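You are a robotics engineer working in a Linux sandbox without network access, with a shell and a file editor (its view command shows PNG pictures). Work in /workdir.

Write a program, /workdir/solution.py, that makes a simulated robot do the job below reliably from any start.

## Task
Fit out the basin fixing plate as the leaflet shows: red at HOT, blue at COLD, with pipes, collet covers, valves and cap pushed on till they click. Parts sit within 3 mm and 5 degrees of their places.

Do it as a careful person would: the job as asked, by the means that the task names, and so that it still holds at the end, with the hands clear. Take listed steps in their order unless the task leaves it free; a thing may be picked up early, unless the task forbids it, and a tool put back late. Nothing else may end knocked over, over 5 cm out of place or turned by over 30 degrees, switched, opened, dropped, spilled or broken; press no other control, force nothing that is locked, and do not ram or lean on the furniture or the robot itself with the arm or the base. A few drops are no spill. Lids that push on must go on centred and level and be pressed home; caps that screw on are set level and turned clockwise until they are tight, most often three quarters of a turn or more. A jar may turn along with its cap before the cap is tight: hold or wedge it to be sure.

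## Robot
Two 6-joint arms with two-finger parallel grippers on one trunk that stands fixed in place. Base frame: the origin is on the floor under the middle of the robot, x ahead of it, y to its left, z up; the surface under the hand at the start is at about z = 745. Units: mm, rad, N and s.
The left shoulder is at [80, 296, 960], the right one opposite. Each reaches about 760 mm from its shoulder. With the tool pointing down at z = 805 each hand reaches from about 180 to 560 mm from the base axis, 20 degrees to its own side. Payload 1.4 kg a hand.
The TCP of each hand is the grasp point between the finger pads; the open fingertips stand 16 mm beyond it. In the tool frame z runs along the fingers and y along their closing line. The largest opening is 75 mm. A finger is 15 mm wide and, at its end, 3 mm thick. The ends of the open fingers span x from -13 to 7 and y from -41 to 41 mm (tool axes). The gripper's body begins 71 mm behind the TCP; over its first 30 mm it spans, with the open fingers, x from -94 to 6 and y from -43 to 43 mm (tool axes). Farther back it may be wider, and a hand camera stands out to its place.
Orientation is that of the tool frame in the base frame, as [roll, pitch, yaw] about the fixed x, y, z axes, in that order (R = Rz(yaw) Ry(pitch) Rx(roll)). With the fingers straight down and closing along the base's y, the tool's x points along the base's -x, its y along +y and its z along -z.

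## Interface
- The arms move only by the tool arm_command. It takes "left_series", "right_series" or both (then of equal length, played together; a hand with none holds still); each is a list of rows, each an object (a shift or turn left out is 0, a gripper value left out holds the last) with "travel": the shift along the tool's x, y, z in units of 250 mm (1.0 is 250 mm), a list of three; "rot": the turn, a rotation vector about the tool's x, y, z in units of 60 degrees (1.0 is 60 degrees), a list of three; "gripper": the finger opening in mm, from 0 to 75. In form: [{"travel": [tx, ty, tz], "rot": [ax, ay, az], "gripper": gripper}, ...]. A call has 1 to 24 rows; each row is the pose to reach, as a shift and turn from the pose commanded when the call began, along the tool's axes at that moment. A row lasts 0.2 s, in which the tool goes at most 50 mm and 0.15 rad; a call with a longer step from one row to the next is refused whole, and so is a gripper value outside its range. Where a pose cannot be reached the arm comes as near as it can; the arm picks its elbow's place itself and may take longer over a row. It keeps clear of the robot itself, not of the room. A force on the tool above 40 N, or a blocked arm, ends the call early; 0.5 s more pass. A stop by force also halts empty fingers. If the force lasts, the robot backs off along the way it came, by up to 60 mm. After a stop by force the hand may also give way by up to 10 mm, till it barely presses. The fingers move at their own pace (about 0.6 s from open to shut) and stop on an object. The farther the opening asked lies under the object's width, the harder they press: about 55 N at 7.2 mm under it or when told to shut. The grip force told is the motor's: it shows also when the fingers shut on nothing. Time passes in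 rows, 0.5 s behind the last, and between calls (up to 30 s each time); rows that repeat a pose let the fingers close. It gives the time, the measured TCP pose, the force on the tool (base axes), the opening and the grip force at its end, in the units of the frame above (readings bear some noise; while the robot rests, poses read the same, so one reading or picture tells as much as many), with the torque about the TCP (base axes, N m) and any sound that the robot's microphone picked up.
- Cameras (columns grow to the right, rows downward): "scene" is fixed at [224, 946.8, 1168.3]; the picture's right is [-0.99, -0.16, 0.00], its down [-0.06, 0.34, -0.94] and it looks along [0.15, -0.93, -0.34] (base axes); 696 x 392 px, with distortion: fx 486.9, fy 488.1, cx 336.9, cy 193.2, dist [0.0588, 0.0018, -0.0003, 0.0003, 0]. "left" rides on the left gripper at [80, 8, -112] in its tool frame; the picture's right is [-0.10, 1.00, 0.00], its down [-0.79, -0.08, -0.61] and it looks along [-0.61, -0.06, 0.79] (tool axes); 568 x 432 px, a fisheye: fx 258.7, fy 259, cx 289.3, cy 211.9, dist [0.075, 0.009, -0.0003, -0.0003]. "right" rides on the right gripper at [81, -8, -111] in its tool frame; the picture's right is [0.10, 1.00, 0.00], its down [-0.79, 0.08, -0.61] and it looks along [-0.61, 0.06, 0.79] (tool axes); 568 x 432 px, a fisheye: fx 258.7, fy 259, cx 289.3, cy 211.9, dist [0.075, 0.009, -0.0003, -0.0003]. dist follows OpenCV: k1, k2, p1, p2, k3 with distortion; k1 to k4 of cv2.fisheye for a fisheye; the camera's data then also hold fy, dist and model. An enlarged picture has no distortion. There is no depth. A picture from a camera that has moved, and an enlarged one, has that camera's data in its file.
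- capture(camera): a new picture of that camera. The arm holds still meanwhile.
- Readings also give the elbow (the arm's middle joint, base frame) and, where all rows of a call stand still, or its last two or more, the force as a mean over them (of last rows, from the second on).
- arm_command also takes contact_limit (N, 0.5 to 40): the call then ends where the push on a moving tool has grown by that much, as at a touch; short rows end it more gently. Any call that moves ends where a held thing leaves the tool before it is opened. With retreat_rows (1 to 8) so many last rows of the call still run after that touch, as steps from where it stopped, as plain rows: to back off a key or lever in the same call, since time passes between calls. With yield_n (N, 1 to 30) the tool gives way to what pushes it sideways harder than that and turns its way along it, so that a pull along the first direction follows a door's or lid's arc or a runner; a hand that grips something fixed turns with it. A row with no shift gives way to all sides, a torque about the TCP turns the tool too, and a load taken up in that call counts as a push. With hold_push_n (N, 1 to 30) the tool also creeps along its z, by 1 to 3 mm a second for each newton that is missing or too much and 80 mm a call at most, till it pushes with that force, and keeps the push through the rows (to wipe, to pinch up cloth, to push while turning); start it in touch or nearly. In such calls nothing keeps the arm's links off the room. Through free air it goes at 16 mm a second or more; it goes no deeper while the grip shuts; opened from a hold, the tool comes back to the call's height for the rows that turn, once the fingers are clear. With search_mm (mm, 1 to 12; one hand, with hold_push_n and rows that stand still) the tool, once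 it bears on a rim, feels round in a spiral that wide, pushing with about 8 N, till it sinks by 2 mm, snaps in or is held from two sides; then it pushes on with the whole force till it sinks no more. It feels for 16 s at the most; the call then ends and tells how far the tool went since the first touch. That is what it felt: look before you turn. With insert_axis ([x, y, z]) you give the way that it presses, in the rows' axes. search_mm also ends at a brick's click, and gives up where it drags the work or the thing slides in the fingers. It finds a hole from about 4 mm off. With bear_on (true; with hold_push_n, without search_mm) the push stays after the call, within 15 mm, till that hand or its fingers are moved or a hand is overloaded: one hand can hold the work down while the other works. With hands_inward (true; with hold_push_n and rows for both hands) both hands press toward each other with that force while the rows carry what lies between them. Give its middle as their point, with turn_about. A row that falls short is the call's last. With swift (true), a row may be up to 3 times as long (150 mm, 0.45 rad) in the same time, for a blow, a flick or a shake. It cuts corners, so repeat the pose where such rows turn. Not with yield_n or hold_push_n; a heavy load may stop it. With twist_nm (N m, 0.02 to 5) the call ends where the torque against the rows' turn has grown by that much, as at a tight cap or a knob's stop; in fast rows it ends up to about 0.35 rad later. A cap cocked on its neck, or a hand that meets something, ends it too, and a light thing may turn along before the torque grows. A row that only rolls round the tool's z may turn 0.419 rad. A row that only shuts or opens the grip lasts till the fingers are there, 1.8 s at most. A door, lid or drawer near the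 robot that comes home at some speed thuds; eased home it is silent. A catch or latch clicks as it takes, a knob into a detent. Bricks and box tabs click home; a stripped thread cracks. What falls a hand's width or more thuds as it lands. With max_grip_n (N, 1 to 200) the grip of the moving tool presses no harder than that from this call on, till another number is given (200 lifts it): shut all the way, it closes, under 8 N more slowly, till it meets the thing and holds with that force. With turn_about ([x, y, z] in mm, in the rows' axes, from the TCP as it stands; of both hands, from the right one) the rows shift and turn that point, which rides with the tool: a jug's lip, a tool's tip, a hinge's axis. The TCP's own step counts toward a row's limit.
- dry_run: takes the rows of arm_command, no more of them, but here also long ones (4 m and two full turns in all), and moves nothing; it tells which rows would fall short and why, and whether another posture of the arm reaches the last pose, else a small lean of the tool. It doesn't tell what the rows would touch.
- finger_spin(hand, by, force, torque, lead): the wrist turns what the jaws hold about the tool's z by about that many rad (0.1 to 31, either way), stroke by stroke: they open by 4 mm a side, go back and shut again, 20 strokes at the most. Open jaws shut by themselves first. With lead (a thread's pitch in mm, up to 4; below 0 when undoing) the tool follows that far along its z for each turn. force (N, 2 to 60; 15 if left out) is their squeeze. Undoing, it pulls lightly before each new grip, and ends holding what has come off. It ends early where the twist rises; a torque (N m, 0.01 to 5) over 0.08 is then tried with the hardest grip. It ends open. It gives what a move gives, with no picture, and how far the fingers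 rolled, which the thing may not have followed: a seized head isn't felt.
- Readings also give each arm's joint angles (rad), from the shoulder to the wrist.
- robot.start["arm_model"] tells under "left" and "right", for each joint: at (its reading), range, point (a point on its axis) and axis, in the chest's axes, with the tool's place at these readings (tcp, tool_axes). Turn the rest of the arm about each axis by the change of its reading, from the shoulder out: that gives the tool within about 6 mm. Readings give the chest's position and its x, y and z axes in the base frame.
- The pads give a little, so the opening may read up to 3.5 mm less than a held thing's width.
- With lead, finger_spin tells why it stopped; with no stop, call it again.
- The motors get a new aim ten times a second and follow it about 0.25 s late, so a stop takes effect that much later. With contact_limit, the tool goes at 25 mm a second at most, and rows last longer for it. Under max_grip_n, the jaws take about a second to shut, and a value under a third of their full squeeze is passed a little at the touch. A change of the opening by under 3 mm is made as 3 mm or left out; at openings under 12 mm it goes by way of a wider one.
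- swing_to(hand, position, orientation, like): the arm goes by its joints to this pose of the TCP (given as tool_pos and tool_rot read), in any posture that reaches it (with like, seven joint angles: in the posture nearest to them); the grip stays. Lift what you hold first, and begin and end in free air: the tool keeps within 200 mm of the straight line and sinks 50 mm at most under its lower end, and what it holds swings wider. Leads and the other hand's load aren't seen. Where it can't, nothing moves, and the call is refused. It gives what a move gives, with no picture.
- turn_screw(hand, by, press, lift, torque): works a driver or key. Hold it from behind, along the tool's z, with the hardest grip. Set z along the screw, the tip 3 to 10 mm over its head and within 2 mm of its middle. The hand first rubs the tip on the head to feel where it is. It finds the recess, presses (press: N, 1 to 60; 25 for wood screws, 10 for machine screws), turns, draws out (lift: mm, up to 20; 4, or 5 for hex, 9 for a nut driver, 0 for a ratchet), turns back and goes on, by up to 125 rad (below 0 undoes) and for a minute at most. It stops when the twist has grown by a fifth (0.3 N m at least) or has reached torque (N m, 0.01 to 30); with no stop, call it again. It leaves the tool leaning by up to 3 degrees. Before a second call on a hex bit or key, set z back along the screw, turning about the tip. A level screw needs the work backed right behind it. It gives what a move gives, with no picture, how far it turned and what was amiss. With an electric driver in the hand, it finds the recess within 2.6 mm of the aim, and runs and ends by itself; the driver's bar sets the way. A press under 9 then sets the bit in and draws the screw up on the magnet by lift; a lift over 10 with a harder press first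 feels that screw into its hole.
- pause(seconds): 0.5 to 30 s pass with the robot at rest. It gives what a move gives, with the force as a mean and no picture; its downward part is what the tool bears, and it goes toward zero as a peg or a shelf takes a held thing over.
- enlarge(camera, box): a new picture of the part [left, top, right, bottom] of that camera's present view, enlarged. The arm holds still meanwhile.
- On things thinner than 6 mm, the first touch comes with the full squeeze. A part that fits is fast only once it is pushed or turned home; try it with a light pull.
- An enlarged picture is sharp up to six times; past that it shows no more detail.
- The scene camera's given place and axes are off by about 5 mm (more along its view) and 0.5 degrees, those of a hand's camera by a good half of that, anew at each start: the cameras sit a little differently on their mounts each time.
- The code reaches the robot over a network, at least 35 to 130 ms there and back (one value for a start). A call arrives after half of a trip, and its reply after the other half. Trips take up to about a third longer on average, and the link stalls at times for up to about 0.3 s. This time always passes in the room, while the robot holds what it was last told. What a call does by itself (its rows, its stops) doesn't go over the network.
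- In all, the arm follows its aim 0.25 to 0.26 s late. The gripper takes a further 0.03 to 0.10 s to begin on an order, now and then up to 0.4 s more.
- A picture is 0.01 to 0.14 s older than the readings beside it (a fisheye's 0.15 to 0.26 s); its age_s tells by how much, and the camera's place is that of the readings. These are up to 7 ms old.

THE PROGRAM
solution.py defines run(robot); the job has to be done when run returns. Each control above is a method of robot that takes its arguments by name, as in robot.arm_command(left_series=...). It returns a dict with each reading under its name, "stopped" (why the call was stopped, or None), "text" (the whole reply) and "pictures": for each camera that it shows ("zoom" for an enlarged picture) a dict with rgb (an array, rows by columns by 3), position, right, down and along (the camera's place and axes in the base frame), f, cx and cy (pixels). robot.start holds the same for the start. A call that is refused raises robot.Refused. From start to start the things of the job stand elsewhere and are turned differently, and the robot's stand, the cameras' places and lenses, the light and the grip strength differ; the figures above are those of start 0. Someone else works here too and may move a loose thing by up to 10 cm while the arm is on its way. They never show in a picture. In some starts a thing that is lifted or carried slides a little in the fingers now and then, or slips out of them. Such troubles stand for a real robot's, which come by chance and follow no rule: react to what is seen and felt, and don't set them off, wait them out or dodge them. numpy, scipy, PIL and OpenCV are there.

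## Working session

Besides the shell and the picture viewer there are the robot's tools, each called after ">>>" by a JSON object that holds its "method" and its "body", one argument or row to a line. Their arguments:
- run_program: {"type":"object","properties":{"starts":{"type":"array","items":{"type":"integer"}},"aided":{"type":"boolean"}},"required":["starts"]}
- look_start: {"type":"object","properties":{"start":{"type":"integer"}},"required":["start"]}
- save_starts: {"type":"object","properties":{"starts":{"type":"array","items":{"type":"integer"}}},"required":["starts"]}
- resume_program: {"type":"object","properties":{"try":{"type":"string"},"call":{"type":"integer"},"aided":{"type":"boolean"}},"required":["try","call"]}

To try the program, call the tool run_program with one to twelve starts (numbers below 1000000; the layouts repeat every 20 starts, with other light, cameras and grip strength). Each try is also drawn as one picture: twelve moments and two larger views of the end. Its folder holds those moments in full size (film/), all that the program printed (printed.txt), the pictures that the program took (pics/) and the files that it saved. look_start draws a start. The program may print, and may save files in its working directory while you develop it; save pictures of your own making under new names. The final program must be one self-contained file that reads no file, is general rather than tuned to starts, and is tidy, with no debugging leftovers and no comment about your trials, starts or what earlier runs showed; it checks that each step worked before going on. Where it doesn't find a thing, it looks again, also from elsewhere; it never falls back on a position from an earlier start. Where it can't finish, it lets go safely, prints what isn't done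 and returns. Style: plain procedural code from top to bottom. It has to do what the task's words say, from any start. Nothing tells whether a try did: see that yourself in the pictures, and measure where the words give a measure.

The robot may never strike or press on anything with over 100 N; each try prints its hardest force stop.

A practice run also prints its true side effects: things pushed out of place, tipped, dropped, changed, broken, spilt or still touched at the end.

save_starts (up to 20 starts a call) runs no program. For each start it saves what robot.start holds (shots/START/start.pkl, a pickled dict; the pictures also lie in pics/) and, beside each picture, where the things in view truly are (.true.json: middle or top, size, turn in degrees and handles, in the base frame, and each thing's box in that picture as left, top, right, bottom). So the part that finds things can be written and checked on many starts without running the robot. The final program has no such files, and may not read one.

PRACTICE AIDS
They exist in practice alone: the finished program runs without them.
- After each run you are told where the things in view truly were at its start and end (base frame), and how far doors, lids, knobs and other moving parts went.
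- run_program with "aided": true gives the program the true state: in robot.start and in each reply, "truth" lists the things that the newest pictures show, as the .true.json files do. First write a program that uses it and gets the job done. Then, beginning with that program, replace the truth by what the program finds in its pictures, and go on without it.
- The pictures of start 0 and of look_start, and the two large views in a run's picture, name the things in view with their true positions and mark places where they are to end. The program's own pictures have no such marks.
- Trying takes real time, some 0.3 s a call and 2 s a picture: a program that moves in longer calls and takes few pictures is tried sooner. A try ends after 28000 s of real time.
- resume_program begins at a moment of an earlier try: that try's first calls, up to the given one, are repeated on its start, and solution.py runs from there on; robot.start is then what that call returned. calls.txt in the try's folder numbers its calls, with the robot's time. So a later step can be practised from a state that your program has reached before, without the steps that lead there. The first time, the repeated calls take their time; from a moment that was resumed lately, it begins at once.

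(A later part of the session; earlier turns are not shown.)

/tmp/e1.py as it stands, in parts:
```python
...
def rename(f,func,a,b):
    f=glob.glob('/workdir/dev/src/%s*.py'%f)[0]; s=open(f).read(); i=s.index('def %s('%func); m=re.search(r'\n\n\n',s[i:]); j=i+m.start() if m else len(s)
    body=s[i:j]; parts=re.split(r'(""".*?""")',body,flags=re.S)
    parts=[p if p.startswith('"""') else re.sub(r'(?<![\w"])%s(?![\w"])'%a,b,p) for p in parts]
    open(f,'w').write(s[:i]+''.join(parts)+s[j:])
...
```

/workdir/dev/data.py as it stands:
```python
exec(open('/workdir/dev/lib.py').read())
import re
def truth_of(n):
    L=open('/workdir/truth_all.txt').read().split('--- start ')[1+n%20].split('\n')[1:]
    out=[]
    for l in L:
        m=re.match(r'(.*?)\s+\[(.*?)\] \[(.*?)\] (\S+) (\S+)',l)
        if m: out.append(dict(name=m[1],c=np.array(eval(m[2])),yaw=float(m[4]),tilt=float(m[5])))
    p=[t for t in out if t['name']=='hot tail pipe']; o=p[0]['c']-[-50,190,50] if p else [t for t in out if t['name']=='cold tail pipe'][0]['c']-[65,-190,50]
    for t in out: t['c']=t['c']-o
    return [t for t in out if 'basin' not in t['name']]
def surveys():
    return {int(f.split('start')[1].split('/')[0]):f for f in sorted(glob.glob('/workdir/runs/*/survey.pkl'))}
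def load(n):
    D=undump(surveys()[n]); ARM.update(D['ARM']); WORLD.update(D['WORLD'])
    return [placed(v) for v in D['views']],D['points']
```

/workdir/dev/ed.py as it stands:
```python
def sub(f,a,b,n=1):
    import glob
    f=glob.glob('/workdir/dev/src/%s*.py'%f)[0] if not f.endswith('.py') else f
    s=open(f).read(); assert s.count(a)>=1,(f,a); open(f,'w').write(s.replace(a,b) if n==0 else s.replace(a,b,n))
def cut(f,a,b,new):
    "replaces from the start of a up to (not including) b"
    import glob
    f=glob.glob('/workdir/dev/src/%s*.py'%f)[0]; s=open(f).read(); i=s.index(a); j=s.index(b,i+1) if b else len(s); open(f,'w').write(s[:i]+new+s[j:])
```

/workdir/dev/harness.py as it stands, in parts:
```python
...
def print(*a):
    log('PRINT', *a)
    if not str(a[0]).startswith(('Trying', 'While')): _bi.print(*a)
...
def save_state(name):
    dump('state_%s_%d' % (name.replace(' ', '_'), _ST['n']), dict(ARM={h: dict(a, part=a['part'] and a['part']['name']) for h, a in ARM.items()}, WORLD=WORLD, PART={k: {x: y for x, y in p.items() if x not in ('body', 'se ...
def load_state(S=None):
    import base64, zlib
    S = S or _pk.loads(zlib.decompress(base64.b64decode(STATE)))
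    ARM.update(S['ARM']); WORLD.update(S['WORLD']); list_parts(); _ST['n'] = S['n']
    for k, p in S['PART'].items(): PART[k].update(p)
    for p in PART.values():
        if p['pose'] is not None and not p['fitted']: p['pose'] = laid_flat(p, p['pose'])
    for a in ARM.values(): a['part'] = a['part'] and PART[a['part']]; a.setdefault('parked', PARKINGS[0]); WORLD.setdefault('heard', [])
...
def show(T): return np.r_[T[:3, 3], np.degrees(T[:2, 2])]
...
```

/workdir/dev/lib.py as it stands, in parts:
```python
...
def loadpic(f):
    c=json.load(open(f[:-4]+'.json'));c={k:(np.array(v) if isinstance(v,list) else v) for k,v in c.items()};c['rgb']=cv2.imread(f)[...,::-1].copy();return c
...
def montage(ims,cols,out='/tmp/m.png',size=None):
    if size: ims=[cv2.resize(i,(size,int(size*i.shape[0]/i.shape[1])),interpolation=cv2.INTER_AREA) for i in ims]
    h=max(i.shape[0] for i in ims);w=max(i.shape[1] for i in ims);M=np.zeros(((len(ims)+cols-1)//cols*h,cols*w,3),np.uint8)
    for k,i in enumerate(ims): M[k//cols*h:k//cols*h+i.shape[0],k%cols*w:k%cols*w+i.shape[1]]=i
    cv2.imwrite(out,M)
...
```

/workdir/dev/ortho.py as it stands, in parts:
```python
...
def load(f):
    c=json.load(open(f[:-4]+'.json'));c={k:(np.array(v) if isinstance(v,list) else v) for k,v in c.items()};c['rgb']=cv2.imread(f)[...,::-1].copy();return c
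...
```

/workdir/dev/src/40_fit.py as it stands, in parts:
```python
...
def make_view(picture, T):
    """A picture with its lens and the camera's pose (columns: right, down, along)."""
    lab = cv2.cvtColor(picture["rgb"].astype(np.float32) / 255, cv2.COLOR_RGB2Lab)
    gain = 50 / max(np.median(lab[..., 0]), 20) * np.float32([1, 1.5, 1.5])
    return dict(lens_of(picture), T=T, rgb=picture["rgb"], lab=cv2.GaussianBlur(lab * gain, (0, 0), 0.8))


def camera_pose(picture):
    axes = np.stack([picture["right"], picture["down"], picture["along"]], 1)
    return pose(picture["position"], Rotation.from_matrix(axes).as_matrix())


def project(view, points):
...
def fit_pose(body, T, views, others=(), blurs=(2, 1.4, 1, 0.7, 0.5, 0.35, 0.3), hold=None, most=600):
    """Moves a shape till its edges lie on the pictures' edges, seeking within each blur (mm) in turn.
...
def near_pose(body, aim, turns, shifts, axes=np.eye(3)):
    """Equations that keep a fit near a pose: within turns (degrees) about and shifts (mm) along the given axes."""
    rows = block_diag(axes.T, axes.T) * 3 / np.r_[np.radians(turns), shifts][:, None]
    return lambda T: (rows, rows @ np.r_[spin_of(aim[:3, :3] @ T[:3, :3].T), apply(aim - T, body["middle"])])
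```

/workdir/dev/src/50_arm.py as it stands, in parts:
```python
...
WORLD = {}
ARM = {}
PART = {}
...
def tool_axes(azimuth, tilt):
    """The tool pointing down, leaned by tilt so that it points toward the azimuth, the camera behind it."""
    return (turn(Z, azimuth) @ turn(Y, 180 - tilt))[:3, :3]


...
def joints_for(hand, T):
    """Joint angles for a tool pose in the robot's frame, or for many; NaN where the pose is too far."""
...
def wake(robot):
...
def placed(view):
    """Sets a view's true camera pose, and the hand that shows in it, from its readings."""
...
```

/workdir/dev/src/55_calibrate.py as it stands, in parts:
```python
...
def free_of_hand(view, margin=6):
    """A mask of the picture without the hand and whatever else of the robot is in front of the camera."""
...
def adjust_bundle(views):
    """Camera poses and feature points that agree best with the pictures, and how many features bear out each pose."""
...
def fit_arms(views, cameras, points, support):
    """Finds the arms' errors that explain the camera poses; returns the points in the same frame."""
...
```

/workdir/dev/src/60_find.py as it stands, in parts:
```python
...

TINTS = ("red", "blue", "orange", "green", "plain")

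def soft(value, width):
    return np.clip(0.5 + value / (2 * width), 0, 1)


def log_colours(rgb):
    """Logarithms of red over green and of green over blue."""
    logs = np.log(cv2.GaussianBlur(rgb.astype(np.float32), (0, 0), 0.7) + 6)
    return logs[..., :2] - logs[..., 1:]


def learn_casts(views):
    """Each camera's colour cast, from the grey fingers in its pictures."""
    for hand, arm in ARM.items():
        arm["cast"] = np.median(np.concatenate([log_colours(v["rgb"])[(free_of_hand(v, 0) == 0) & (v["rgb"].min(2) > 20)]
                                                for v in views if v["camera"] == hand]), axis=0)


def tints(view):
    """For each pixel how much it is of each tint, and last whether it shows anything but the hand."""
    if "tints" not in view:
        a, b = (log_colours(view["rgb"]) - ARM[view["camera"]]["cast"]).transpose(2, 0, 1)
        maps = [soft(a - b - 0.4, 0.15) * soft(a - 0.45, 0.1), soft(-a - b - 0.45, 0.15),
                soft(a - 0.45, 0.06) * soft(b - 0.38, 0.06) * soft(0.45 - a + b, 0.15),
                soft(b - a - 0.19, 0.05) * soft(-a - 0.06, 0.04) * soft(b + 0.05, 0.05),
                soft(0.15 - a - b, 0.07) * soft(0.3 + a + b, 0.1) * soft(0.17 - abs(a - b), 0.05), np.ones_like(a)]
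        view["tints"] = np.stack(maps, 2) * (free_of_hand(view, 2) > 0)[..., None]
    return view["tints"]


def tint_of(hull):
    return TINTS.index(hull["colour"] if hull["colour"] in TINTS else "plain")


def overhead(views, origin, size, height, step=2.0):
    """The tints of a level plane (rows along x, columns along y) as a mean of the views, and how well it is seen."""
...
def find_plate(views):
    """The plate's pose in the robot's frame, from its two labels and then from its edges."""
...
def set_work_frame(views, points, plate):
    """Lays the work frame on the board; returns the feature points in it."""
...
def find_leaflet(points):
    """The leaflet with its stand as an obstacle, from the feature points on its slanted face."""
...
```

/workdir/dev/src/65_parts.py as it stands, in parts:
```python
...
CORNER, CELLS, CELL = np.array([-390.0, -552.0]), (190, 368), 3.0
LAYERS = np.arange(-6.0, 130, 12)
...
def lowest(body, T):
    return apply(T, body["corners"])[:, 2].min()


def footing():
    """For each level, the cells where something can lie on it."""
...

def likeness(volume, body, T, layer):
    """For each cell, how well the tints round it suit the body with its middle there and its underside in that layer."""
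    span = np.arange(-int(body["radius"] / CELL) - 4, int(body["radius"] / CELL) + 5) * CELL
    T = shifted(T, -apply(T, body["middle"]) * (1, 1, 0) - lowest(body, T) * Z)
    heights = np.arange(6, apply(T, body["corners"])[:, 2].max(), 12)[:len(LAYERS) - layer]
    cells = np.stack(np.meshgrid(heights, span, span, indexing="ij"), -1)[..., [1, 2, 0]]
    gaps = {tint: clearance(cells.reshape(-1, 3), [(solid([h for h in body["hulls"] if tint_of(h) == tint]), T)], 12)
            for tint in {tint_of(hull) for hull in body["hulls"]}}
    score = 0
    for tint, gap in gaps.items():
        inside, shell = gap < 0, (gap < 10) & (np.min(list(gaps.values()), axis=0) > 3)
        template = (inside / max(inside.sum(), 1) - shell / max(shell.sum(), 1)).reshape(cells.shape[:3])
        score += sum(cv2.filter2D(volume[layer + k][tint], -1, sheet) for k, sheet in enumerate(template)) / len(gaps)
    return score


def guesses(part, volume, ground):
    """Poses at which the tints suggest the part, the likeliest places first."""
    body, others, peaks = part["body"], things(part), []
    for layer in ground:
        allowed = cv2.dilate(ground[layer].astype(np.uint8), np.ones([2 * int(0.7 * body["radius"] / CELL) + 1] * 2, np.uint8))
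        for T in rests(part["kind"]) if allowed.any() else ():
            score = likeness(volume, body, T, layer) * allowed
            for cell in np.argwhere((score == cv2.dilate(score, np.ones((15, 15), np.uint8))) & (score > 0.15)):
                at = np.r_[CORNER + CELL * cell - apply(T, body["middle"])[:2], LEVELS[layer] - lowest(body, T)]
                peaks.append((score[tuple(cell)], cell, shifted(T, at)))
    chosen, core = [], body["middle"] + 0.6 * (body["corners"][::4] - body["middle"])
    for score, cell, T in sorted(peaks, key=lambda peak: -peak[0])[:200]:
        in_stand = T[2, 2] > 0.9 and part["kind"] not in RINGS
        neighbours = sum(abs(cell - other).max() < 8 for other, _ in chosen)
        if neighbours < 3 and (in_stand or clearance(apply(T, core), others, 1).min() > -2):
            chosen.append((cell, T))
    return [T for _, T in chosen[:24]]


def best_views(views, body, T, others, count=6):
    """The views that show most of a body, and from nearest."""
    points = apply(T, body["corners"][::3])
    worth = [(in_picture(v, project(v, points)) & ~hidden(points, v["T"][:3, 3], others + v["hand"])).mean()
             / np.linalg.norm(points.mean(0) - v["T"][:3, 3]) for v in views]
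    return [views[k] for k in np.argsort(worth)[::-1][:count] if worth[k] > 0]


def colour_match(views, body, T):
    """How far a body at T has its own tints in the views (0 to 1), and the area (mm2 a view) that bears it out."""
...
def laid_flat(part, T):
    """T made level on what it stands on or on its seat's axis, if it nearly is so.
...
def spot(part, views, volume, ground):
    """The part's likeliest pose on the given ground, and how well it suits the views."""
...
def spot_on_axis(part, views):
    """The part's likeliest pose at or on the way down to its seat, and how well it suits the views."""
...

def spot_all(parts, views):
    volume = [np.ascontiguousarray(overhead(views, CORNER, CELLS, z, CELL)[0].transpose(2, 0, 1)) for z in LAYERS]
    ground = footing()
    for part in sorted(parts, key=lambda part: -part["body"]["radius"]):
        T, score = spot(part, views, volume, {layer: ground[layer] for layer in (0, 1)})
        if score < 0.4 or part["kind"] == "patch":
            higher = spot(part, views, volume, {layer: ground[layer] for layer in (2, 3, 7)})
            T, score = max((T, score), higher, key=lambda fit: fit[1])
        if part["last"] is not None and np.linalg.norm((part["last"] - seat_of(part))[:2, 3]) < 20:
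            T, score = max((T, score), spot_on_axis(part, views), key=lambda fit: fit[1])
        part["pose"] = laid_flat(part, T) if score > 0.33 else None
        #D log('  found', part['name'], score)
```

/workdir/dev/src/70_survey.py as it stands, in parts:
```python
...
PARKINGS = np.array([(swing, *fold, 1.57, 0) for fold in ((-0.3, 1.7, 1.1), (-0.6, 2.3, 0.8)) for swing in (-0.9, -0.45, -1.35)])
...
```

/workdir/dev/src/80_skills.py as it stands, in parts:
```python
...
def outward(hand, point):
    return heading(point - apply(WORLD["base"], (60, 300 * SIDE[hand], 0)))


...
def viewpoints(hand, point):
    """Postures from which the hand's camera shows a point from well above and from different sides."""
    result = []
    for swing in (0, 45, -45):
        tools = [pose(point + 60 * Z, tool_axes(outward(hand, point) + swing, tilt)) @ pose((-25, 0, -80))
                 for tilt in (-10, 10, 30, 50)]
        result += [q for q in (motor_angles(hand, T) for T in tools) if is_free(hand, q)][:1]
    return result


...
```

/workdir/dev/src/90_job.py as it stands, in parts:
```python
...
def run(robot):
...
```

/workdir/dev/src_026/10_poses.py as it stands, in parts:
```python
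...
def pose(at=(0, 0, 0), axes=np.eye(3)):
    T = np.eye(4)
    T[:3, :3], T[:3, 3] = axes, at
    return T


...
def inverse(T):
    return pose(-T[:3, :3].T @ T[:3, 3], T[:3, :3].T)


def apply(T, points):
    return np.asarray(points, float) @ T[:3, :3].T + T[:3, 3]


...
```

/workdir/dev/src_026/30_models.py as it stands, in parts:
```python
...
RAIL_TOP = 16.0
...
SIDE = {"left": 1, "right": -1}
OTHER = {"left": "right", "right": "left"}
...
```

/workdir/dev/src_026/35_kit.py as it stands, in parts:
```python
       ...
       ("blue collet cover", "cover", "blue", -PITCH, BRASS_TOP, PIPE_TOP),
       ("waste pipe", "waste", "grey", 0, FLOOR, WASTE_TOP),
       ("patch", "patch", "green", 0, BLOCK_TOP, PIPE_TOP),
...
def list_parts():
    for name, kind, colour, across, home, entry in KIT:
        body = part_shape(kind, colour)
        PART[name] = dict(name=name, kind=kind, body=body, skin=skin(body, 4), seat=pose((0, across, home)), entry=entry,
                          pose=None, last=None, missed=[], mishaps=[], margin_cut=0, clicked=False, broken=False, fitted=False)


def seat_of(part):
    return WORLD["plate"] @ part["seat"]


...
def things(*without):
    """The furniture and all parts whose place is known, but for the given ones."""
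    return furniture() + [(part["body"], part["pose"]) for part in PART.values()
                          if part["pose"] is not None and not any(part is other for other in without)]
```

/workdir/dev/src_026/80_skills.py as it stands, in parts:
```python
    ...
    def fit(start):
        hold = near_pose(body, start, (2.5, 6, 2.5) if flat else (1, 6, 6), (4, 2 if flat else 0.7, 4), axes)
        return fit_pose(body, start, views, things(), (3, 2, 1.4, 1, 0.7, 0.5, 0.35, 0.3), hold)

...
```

```bash
cd /workdir; cat > dev/rebuild.py <<'EOF'
# rebuilds the survey state of a run of the final build from its pictures: python3 dev/rebuild.py RUNDIR -> /tmp/rebuilt_RUNDIR.pkl
import sys; A=sys.argv[1:]; sys.argv=sys.argv[:1]
exec(open('/workdir/dev/p3.py').read())
log=lambda *a:_bi.print(*a)
def wide_views(run):
    fs=sorted([f for f in glob.glob('/workdir/runs/%s/pics/*.png'%run) if f.endswith(('left.png','right.png')) and '/000_' not in f],key=lambda f:int(f.split('/')[-1].split('_')[0]))
    last={h:PARKINGS[0] for h in SIDE}
    for f in fs:
        pic=loadpic(f); h=f[:-4].split('_')[-1]; v=dict(make_view(pic,camera_pose(pic)),camera=h); q=joints_for(h,v['T']@inverse(ARM[h]['mount']))
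        yield placed(dict(v,q=q,lean=np.sign(q-last[h]),opening=75.,file=f.split('/')[-1])); last[h]=q; last[OTHER[h]]=PARKINGS[0]
def rebuild(run):
    f='/tmp/rebuilt_%s.pkl'%run
    if os.path.exists(f): return load_state(pickle.load(open(f,'rb')))
    class R: start=pickle.load(open('/workdir/shots/%s/start.pkl'%run.split('start')[1],'rb'))
    wake(R); list_parts()
    import itertools; views=list(itertools.islice(wide_views(run),20))
    points=fit_arms(views,*adjust_bundle(views)); learn_casts(views); plate=find_plate(views)
    WORLD["leaflet"] = find_leaflet(set_work_frame(views, points, plate)); spot_all(list(PART.values()), views)
    save_state('x'); os.rename('state_x_0.pkl',f)
EOF
ls shots | tr '\n' ' '
```

```text
0 1 10 11 12 13 14 15 16 17 18 19 2 3 4 5 6 7 8 9 
```

>>> {"method": "save_starts", "body": {
  "starts": [104]
}}

```text
shots/104: start.pkl, pics/000_scene.true.json, pics/000_right.true.json, pics/000_left.true.json
```

```bash
cd /workdir; cat > dev/s2.py <<'EOF'
exec(open('/workdir/dev/rebuild.py').read())
import itertools
run='027_start104'; rebuild(run)
for k in list(PART)[:4]: PART[k].update(pose=seat_of(PART[k]),fitted=True)
part=PART['waste pipe']; T0=pose((298-580,-254-20,-12)); part.update(pose=None,last=T0)
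V=list(itertools.islice(wide_views(run),20,28))
for n in (3,8):
    views=V[:n]; spot_all([part],views); log(n,part['pose'] is not None and show(part['pose'])); part['pose']=None
    volume = [np.ascontiguousarray(overhead(views, CORNER, CELLS, z, CELL)[0].transpose(2, 0, 1)) for z in LAYERS]
    sc=likeness(volume,part['body'],np.eye(4),0); c=((T0[:2,3]-CORNER)/CELL).round().astype(int); log('likeness',sc[c[0]-3:c[0]+4,c[1]-3:c[1]+4].max(),'footing',footing()[0][tuple(c)])
    near=best_views(views,part['body'],T0,things(part))
    T,found=fit_pose(part['body'],T0,near,things(part),(4,3,2,1.4,1,.6),near_pose(part['body'],T0,(20,20,30),(10,10,4)),100); log('fit',show(T),found,colour_match(near,part['body'],T),[round(colour_match([v],part['body'],T)[0],2) for v in near])
log({h:a['cast'].tolist() for h,a in ARM.items()})
ims=[]
for v in V[:5]:
    u,w=project(v,apply(T,part['body']['middle']))[0].astype(int); w=max(w,45); u=min(u,520)
    ims+=[cv2.resize(v['rgb'][w-45:w+45,u-45:u+45,::-1],(300,300))]
for v in V[:5]:
    u,w=project(v,apply(T,part['body']['middle']))[0].astype(int); w=max(w,45); u=min(u,520)
    ims+=[cv2.resize(np.repeat((tints(v)[w-45:w+45,u-45:u+45,4:5]*255).astype(np.uint8),3,2),(300,300))]
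montage(ims,5)
EOF
python3 dev/s2.py 2>&1 | tail -22 | cut -c1-330
```

```text
  found blue collet cover 0.6766787281059561
   variants [(38.6, 0.21), (52.4, 0.24)]
   variants [(40.6, 0.21), (53.0, 0.24)]
spot waste pipe [(0.2, 0.85, [131, -17, 17], 96), (0.17, 0.85, [130, -20, 16], 87), (0.14, 0.71, [-182, -37, 5], 95), (0.14, 1.0, [-260, -248, 30], 9), (0.13, 0.85, [105, 30, 15], 81)] [0.24, 0.24]
   variants [(0.0, 0.42), (0.0, 0.36)]
   variants [(0.0, 0.38), (0.0, 0.38)]
spot waste pipe [(0.24, 0.7, [-153, 240, 29], 98), (0.23, 0.7, [-148, 240, 30], 96), (0.23, 0.81, [-61, -97, 29], 94), (0.22, 0.85, [-76, -22, 29], 100), (0.22, 0.85, [22, -82, 93], 85)] [0.42, 0.38]
  found waste pipe 0.29392937730140983
3 False
likeness 0.09879334 footing True
fit [-283.1 -275.4  -16.2   -0.6    0.4] 0.6339329995484041 (np.float64(0.5100511650037496), np.float64(11.32530484278144)) [np.float64(0.51), np.float64(0.49), np.float64(0.53)]
   variants [(19.6, 0.27), (7.9, 0.26)]
   variants [(-57.3, 0.14), (-53.8, 0.15)]
spot waste pipe [(0.17, 0.69, [-154, 243, 19], 95), (0.13, 0.67, [-177, -32, -4], 92), (0.13, 0.68, [-177, -31, -4], 88), (0.12, 0.64, [-78, -247, 12], 87), (0.12, 0.82, [-251, -490, 5], 89)] [0.27, 0.15]
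   variants [(35.8, 0.2), (37.0, 0.2)]
   variants [(35.9, 0.23), (39.8, 0.22)]
spot waste pipe [(0.25, 0.85, [-62, -5, 20], 113), (0.24, 0.85, [-62, -6, 20], 67), (0.22, 0.85, [152, -15, 42], 72), (0.21, 0.85, [118, 155, 44], 85), (0.2, 0.85, [-33, -66, 41], 92)] [0.2, 0.22]
  found waste pipe 0.1841546223516253
8 False
likeness 0.18790512 footing True
fit [-282.2 -275.6  -12.9   -1.4    0.8] 0.5885560308443608 (np.float64(0.7654378467449289), np.float64(465.2444494166586)) [np.float64(0.54), np.float64(0.49), np.float64(0.53), np.float64(0.99), np.float64(0.78)]
{'left': [0.058109283447265625, 0.06369209289550781], 'right': [0.07339715957641602, 0.08017492294311523]}
```

View /tmp/m.png

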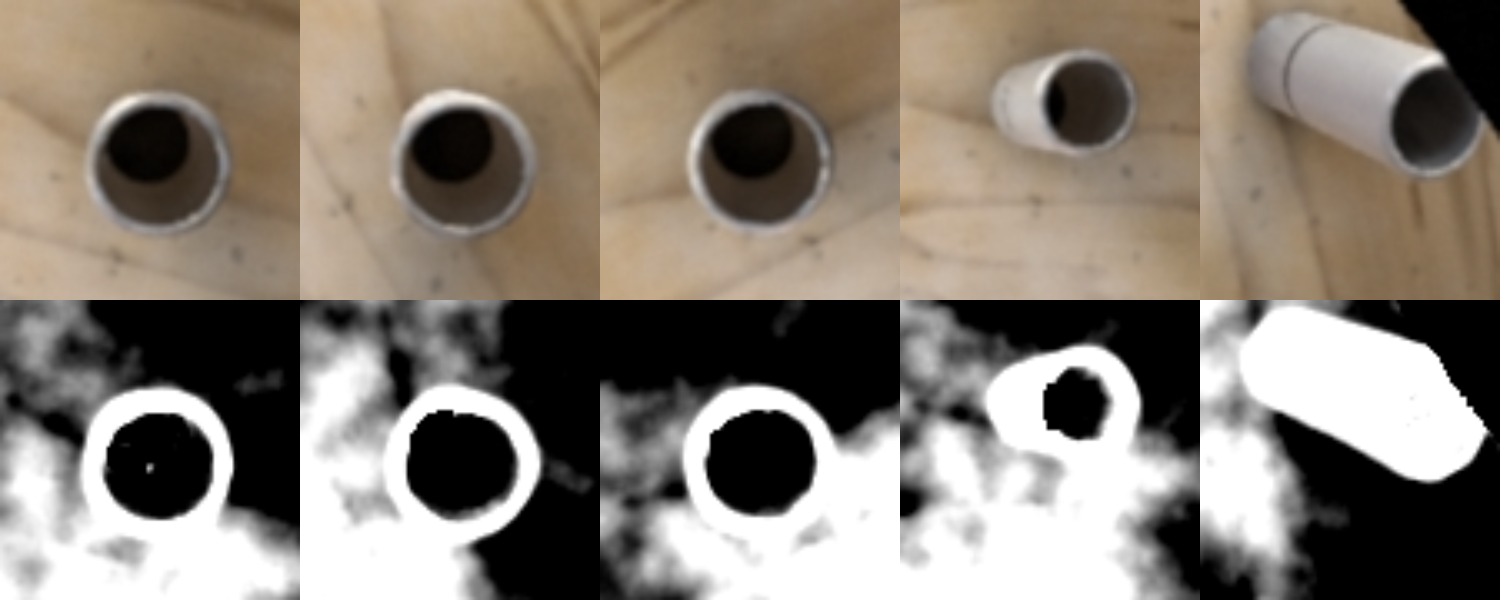

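```bash
cd /workdir; cat > dev/s3.py <<'EOF'
exec(open('/workdir/dev/rebuild.py').read())
import itertools
run='027_start104'; rebuild(run)
for k in list(PART)[:4]: PART[k].update(pose=seat_of(PART[k]),fitted=True)
part=PART['waste pipe']; T0=pose((298-580,-254-20,-12)); part.update(pose=None,last=T0)
V=list(itertools.islice(wide_views(run),20,28))
ims=[]
for v in (V[0],V[3],V[4]):
    a,b=(log_colours(v['rgb'])-ARM[v['camera']]['cast']).transpose(2,0,1)
    ims+=[v['rgb'][...,::-1],cv2.applyColorMap(((a+b+.1)/.4*255).clip(0,255).astype(np.uint8),cv2.COLORMAP_JET)]
montage(ims,2)
EOF
python3 dev/s3.py 2>&1 | tail -3 | cut -c1-330
```

```text
(no output)
```

View /tmp/m.png

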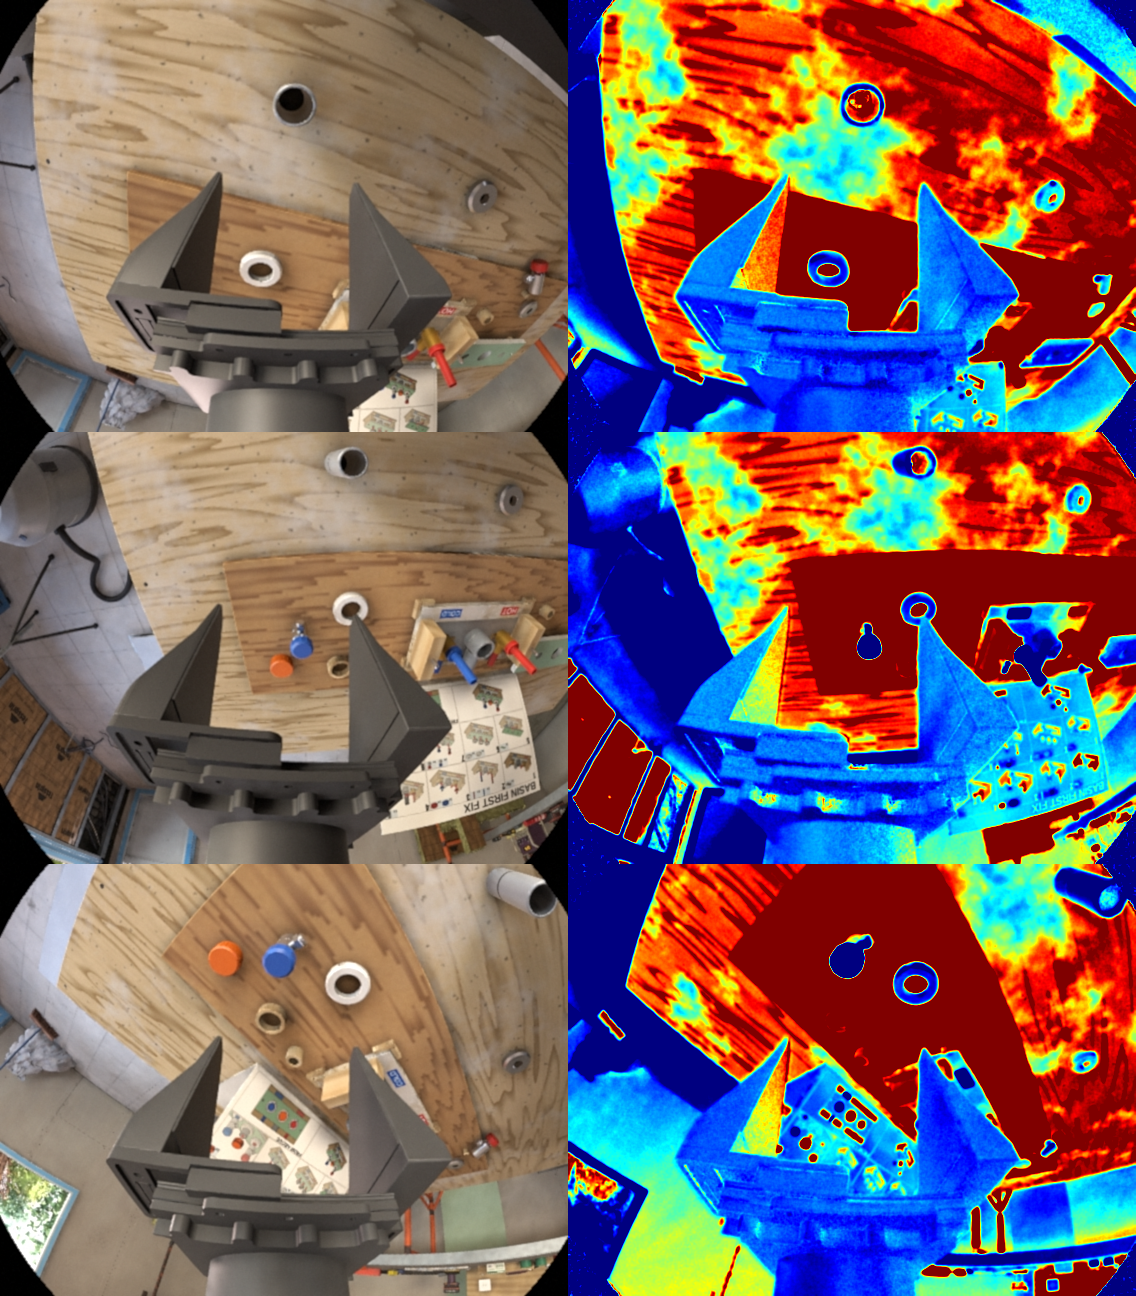

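```bash
cd /workdir; cp -r dev/src dev/src_027; cat > dev/s4.py <<'EOF'
# rank of the true place among the guesses, for plain parts: python3 dev/s4.py surveys|searches part k n
exec(open('/workdir/dev/rebuild.py').read())
import itertools
log=lambda *a:0; P=_bi.print
def odd_map(view):
    free=free_of_hand(view,2)>0; grey=cv2.GaussianBlur(view['rgb'].max(2),(0,0),.7)
    around=cv2.medianBlur(np.where(free,grey,np.uint8(np.median(grey[free]))),91)
    step=np.log((grey+6.)/(around+6.)); t=tints(view)
    return (np.maximum(soft(abs(step)-.14,.07)*t[...,4],soft(-step-.55,.1))*free).astype(np.float32)
def volumes(views):
    v0=[overhead(views,CORNER,CELLS,z,CELL)[0].transpose(2,0,1).copy() for z in LAYERS]
    for v in views: o=odd_map(v); v['tints']=v['tints'].copy(); v['tints'][...,4]=o
    v1=[overhead(views,CORNER,CELLS,z,CELL)[0].transpose(2,0,1).copy() for z in LAYERS]
    return v0,[(a+b)/2 for a,b in zip(v0,v1)],v1
def rank(part,T,vols):
    g=footing(); g={k:g[k] for k in (0,1)}; c=apply(T,part['body']['middle']); out=[]
    for vol in vols:
        G=guesses(part,vol,g); d=[np.linalg.norm((apply(t,part['body']['middle'])-c)[:2]) for t in G]
        cell=((c[:2]-CORNER)/CELL).round().astype(int); sc=likeness(vol,part['body'],T,int(lowest(part['body'],T)>-6))[cell[0]-2:cell[0]+3,cell[1]-2:cell[1]+3].max()
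        out.append('%2d/%.2f'%(next((k for k,x in enumerate(d) if x<12),99),sc))
    return ' '.join(out)
if A[0]=='104':
    run='027_start104'; rebuild(run)
    for k in list(PART)[:4]: PART[k].update(pose=seat_of(PART[k]),fitted=True)
    part=PART['waste pipe']; T0=pose((298-580,-254-20,-12)); part.update(pose=None,last=None)
    for n in (3,8,18): P(n,rank(part,T0,volumes(list(itertools.islice(wide_views(run),20,20+n)))))
if A[0]=='surveys':
    for f in sorted(glob.glob('/workdir/runs/02[456]*/state_red_pipe_[45]?.pkl'))[int(A[1])::int(A[2])]:
        get(f[9:]); run=f.split('/')[3]; vols=volumes(list(itertools.islice(wide_views(run),20)))
        P(run,' | '.join(k[:4]+' '+rank(p,p['pose'],vols) for k,p in PART.items() if p['kind'] in ('waste','rose','collar') and p['pose'] is not None),flush=True)
EOF
python3 dev/s4.py 104; (python3 dev/s4.py surveys 0 2 > /tmp/a0.txt 2>&1 &); timeout 500 python3 dev/s4.py surveys 1 2 > /tmp/a1.txt 2>&1; sleep 15; cat /tmp/a0.txt /tmp/a1.txt | cut -c5-
```

```text
3 99/0.00 19/0.24  0/0.71
8 99/0.16  6/0.30  0/0.57
18 99/0.19  2/0.30  0/0.52
start56 wast 99/0.00 99/0.00 99/0.00 | hot  99/0.00 99/0.00 99/0.00 | cold 99/0.00 99/0.00 99/0.00 | coll 99/0.00 99/0.00 99/0.00
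start58 wast 99/0.00 99/0.00 99/0.00 | hot  99/0.00 99/0.00 99/0.00 | cold 99/0.00 99/0.00 99/0.00 | coll 99/0.00 99/0.00 99/0.00
start60 wast 99/0.00 99/0.00 99/0.00 | hot  99/0.00 99/0.00 99/0.00 | cold 99/0.00 99/0.00 99/0.00 | coll 99/0.00 99/0.00 99/0.00
start63 wast 99/0.00 99/0.00 99/0.00 | hot  99/0.00 99/0.00 99/0.00 | cold 99/0.00 99/0.00 99/0.00 | coll 99/0.00 99/0.00 99/0.00
start65 wast 99/0.00 99/0.00 99/0.00 | hot  99/0.00 99/0.00 99/0.00 | cold 99/0.00 99/0.00 99/0.00 | coll 99/0.00 99/0.00 99/0.00
start68 wast 99/0.00 99/0.00 99/0.00 | hot  99/0.00 99/0.00 99/0.00 | cold 99/0.00 99/0.00 99/0.00 | coll 99/0.00 99/0.00 99/0.00
start62 wast  0/0.45  0/0.36  2/0.31 | hot   0/0.88  0/0.69  0/0.50 | cold  3/0.40  1/0.37  1/0.37 | coll  0/0.68  0/0.72  0/0.77
start69 wast  0/0.49  0/0.33 99/0.19 | hot   0/0.82  0/0.60  0/0.41 | cold  0/0.78  0/0.64  0/0.52 | coll  0/0.59  0/0.62  0/0.65
start71 wast  0/0.44  0/0.35 12/0.27 | hot   0/0.74  0/0.59  0/0.45 | cold  0/0.81  0/0.65  0/0.49 | coll  0/0.65  0/0.69  0/0.74
start73 wast  0/0.45  0/0.34 12/0.25 | hot   0/0.84  0/0.80  0/0.75 | cold  0/0.49  0/0.41  1/0.33 | coll  0/0.70  0/0.73  0/0.76
start83 wast  0/0.58  0/0.43  0/0.35 | hot   0/0.82  0/0.66  0/0.49 | cold  0/0.82  0/0.66  0/0.51 | coll  0/0.57  0/0.60  0/0.64
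start86 wast  0/0.52  0/0.38  4/0.26 | hot   0/0.87  0/0.63  0/0.40 | cold  0/0.87  0/0.62  0/0.39 | coll  0/0.67  0/0.73  0/0.79
start106 wast  0/0.53  0/0.40  7/0.28 | hot   0/0.84  0/0.63  0/0.46 | cold  0/0.84  0/0.70  0/0.57 | coll  0/0.65  0/0.72  0/0.79
start75 wast  0/0.47  0/0.40  2/0.32 | hot   0/0.70  1/0.38 99/0.20 | cold  0/0.58  0/0.43  1/0.31 | coll  0/0.66  0/0.68  0/0.70
start78 wast  0/0.64  0/0.49  2/0.35 | hot   0/0.78  0/0.63  0/0.48 | cold  0/0.84  0/0.66  0/0.48 | coll  0/0.68  0/0.72  0/0.77
start80 wast  0/0.47  0/0.36 99/0.25 | hot   0/0.79  0/0.65  0/0.52 | cold  0/0.61  0/0.49  0/0.40 | coll  0/0.69  0/0.70  0/0.71
start85 wast  0/0.46  0/0.36  7/0.28 | hot   0/0.84  0/0.67  0/0.51 | cold  0/0.73  0/0.58  1/0.47 | coll  0/0.70  0/0.74  0/0.77
start94 wast  0/0.48  0/0.37  3/0.27 | hot   0/0.87  0/0.83  0/0.78 | cold  0/0.70  0/0.55  2/0.42 | coll  0/0.63  0/0.55  0/0.50
start57 wast 99/0.00 99/0.00 99/0.00 | hot  99/0.00 99/0.00 99/0.00 | cold 99/0.00 99/0.00 99/0.00 | coll 99/0.00 99/0.00 99/0.00
start59 wast 99/0.00 99/0.00 99/0.00 | hot  99/0.00 99/0.00 99/0.00 | cold 99/0.00 99/0.00 99/0.00 | coll 99/0.00 99/0.00 99/0.00
start61 wast 99/0.00 99/0.00 99/0.00 | hot  99/0.00 99/0.00 99/0.00 | cold 99/0.00 99/0.00 99/0.00 | coll 99/0.00 99/0.00 99/0.00
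start64 wast 99/0.00 99/0.00 99/0.00 | hot  99/0.00 99/0.00 99/0.00 | cold 99/0.00 99/0.00 99/0.00 | coll 99/0.00 99/0.00 99/0.00
start66 wast 99/0.00 99/0.00 99/0.00 | hot  99/0.00 99/0.00 99/0.00 | cold 99/0.00 99/0.00 99/0.00 | coll 99/0.00 99/0.00 99/0.00
start74 wast 99/0.00 99/0.00 99/0.00 | hot  99/0.00 99/0.00 99/0.00 | cold 99/0.00 99/0.00 99/0.00 | coll 99/0.00 99/0.00 99/0.00
start67 wast  0/0.52  0/0.31 99/0.12 | hot   0/0.79  0/0.63  0/0.47 | cold  0/0.77  0/0.60  0/0.42 | coll  0/0.62  0/0.66  0/0.70
start70 wast  0/0.63  0/0.49  0/0.35 | hot   0/0.80  0/0.57  2/0.35 | cold  0/0.79  0/0.58 99/0.38 | coll  0/0.66  0/0.68  0/0.72
start72 wast  0/0.63  0/0.48  0/0.36 | hot   0/0.86  0/0.61  3/0.35 | cold  0/0.49  2/0.35 99/0.24 | coll  0/0.59  0/0.61  0/0.65
start77 wast  0/0.46  0/0.38  0/0.30 | hot   0/0.76  0/0.61  0/0.48 | cold  0/0.81  0/0.66  0/0.50 | coll  0/0.70  0/0.75  0/0.80
start84 wast  0/0.60  0/0.45 99/0.30 | hot   0/0.85  0/0.61  0/0.37 | cold  0/0.84  0/0.65  0/0.47 | coll  0/0.68  0/0.72  0/0.76
start88 wast  0/0.62  0/0.49  0/0.37 | hot   0/0.87  0/0.78  0/0.71 | cold  0/0.53  0/0.41  0/0.30 | coll  0/0.69  0/0.74  0/0.79
start108 wast  0/0.62  0/0.44  0/0.29 | hot   0/0.87  0/0.80  0/0.73 | cold  0/0.53  0/0.42  0/0.31 | coll  0/0.69  0/0.73  0/0.78
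start76 wast  0/0.64  0/0.45  0/0.29 | hot   0/0.78  0/0.63  0/0.49 | cold  0/0.73  0/0.65  0/0.57 | coll  0/0.67  0/0.70  0/0.73
start79 wast  0/0.49  0/0.39  0/0.30 | hot   0/0.73  0/0.52  1/0.39 | cold  0/0.85  0/0.65  1/0.46 | coll  0/0.70  0/0.73  0/0.76
start81 wast  0/0.49  0/0.39  3/0.30 | hot   0/0.83  0/0.63  0/0.45 | cold  0/0.78  0/0.47 99/0.22 | coll  0/0.61  0/0.66  0/0.70
start90 wast  0/0.64  0/0.50  0/0.35 | hot   0/0.79  0/0.57  2/0.35 | cold  0/0.85  0/0.64  0/0.44 | coll  0/0.67  0/0.69  0/0.71
start97 wast  0/0.49  0/0.37  2/0.28 | hot   0/0.83  0/0.65  0/0.46 | cold  0/0.72  0/0.49  2/0.29 | coll  0/0.72  0/0.76  0/0.79
```

```bash
cd /workdir; cat > /tmp/e3.py <<'EOF'
exec(open('/workdir/dev/ed.py').read())
sub('60','''TINTS = ("red", "blue", "orange", "green", "plain")''','''# Grey, white and chrome are all plain. As the bench is so too in places, what is also lighter or darker than it is distinct.
TINTS = ("red", "blue", "orange", "green", "plain", "distinct")''')
cut('60','def tints(view):','def tint_of','''def shade(rgb, mask):
    """Logarithm of how much lighter each pixel is than most of those in the mask round it."""
    light = cv2.GaussianBlur(rgb.max(2), (0, 0), 0.7)
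    around = cv2.medianBlur(np.where(mask, light, np.uint8(np.median(light))), 91)
    return np.log((light + 6.0) / (around + 6.0)).astype(np.float32)


def tints(view):
    """For each pixel how much it is of each tint, and last whether it shows anything but the hand."""
    if "tints" not in view:
        a, b = (log_colours(view["rgb"]) - ARM[view["camera"]]["cast"]).transpose(2, 0, 1)
        free = free_of_hand(view, 2) > 0
        plain = soft(0.15 - a - b, 0.07) * soft(0.3 + a + b, 0.1) * soft(0.17 - abs(a - b), 0.05)
        lighter = shade(view["rgb"], free)
        maps = [soft(a - b - 0.4, 0.15) * soft(a - 0.45, 0.1), soft(-a - b - 0.45, 0.15),
                soft(a - 0.45, 0.06) * soft(b - 0.38, 0.06) * soft(0.45 - a + b, 0.15),
                soft(b - a - 0.19, 0.05) * soft(-a - 0.06, 0.04) * soft(b + 0.05, 0.05),
                plain, np.maximum(plain * soft(abs(lighter) - 0.14, 0.07), soft(-lighter - 0.55, 0.1)), np.ones_like(a)]
        view["tints"] = np.stack(maps, 2) * free[..., None]
    return view["tints"]


''')
sub('65','''    """Poses at which the tints suggest the part, the likeliest places first."""''','''    """Where the part last lay, and the poses at which the tints suggest it, the likeliest places first."""''')
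sub('65','''    return [T for _, T in chosen[:24]]''','''    lay = part["last"] is not None and lowest(body, part["last"]) < RAIL_TOP + 3
    return [part["last"]] * int(lay) + [T for _, T in chosen[:24]]''')
cut('65','def spot_all(',None,'''def spot_all(parts, views):
    """Notes where the parts are. They are sought on the bench and the board first, and failing that higher up."""
    volume = [np.ascontiguousarray(overhead(views, CORNER, CELLS, z, CELL)[0].transpose(2, 0, 1)) for z in LAYERS]
    by_shade = [np.delete(sheets, TINTS.index("plain"), 0) for sheets in volume]
    ground = footing()
    low, high = ({layer: ground[layer] for layer in layers} for layers in ((0, 1), (2, 3, 7)))
    for part in sorted(parts, key=lambda part: -part["body"]["radius"]):
        fits = [spot(part, views, volume, low)]
        if fits[0][1] < 0.45 and part["kind"] in ("waste", "rose", "collar"):
            fits.append(spot(part, views, by_shade, low))
        if max(score for _, score in fits) < 0.4 or part["kind"] == "patch":
            fits.append(spot(part, views, volume, high))
        if part["last"] is not None and np.linalg.norm((part["last"] - seat_of(part))[:2, 3]) < 20:
            fits.append(spot_on_axis(part, views))
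        T, score = max(fits, key=lambda fit: fit[1])
        part["pose"] = laid_flat(part, T) if score > 0.33 else None
        #D log('  found', part['name'], score)
''')
sub('80','''    for swing in (0, 45, -45):
        tools = [pose(point + 60 * Z, tool_axes(outward(hand, point) + swing, tilt)) @ pose((-25, 0, -80))''','''    for swing, aside in ((0, 0), (35, -80), (-35, 80)):
        tools = [pose(point + 60 * Z, tool_axes(outward(hand, point) + swing, tilt)) @ pose((-25, aside, -80))''')
EOF
python3 /tmp/e3.py; sed -n '/^def viewpoints/,/^def watch/p;/^def search/,/^def find_in_hand/p' dev/src/80_skills.py; tail -c 200 dev/src_027/65_parts.py; head -c 100 dev/src/70_survey.py
```

```text
def viewpoints(hand, point):
    """Postures from which the hand's camera shows a point from well above and from different sides."""
    result = []
    for swing, aside in ((0, 0), (35, -80), (-35, 80)):
        tools = [pose(point + 60 * Z, tool_axes(outward(hand, point) + swing, tilt)) @ pose((-25, aside, -80))
                 for tilt in (-10, 10, 30, 50)]
        result += [q for q in (motor_angles(hand, T) for T in tools) if is_free(hand, q)][:1]
    return result


def watch(robot, hand):
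def search(robot, part):
    """Finds a part anew: first round where it last was, then with both hands all over the bench."""
    lose_sight_of(part)
    views, near = [], None if part["last"] is None else apply(part["last"], part["body"]["middle"]) * (1, 1, 0.3)
    hands = sorted(SIDE, key=lambda hand: 0 if near is None else -SIDE[hand] * apply(inverse(WORLD["base"]), near)[1])
    rounds = [] if near is None else [(hands[0], viewpoints(hands[0], near))]
    rounds += [(hand, look_postures(hand, shift)[first::2])
               for first, shift in ((0, (0, 0, 40)), (1, (-20, 0, 40))) for hand in hands]
    for hand, postures in rounds:
        park(robot, OTHER[hand])
        for q in postures:
            if room(hand, q, 75, in_the_way(hand)) > 20:
                travel(robot, hand, q, grip=75)
                views.append(snap(robot, hand))
        if views:
            #D dump('search_%d' % _ST['n'], dict(views=views, name=part['name'])); save_state('search')
            spot_all([part], views)
        if part["pose"] is not None:
            return
    raise Trouble(f"the {part['name']} was not found")


def find_in_hand(hand, views):
       T, score = max((T, score), spot_on_axis(part, views), key=lambda fit: fit[1])
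        part["pose"] = laid_flat(part, T) if score > 0.33 else None
        #D log('  found', part['name'], score)


# ---------------------------------------------------------------- the first look round

PARKINGS 
```

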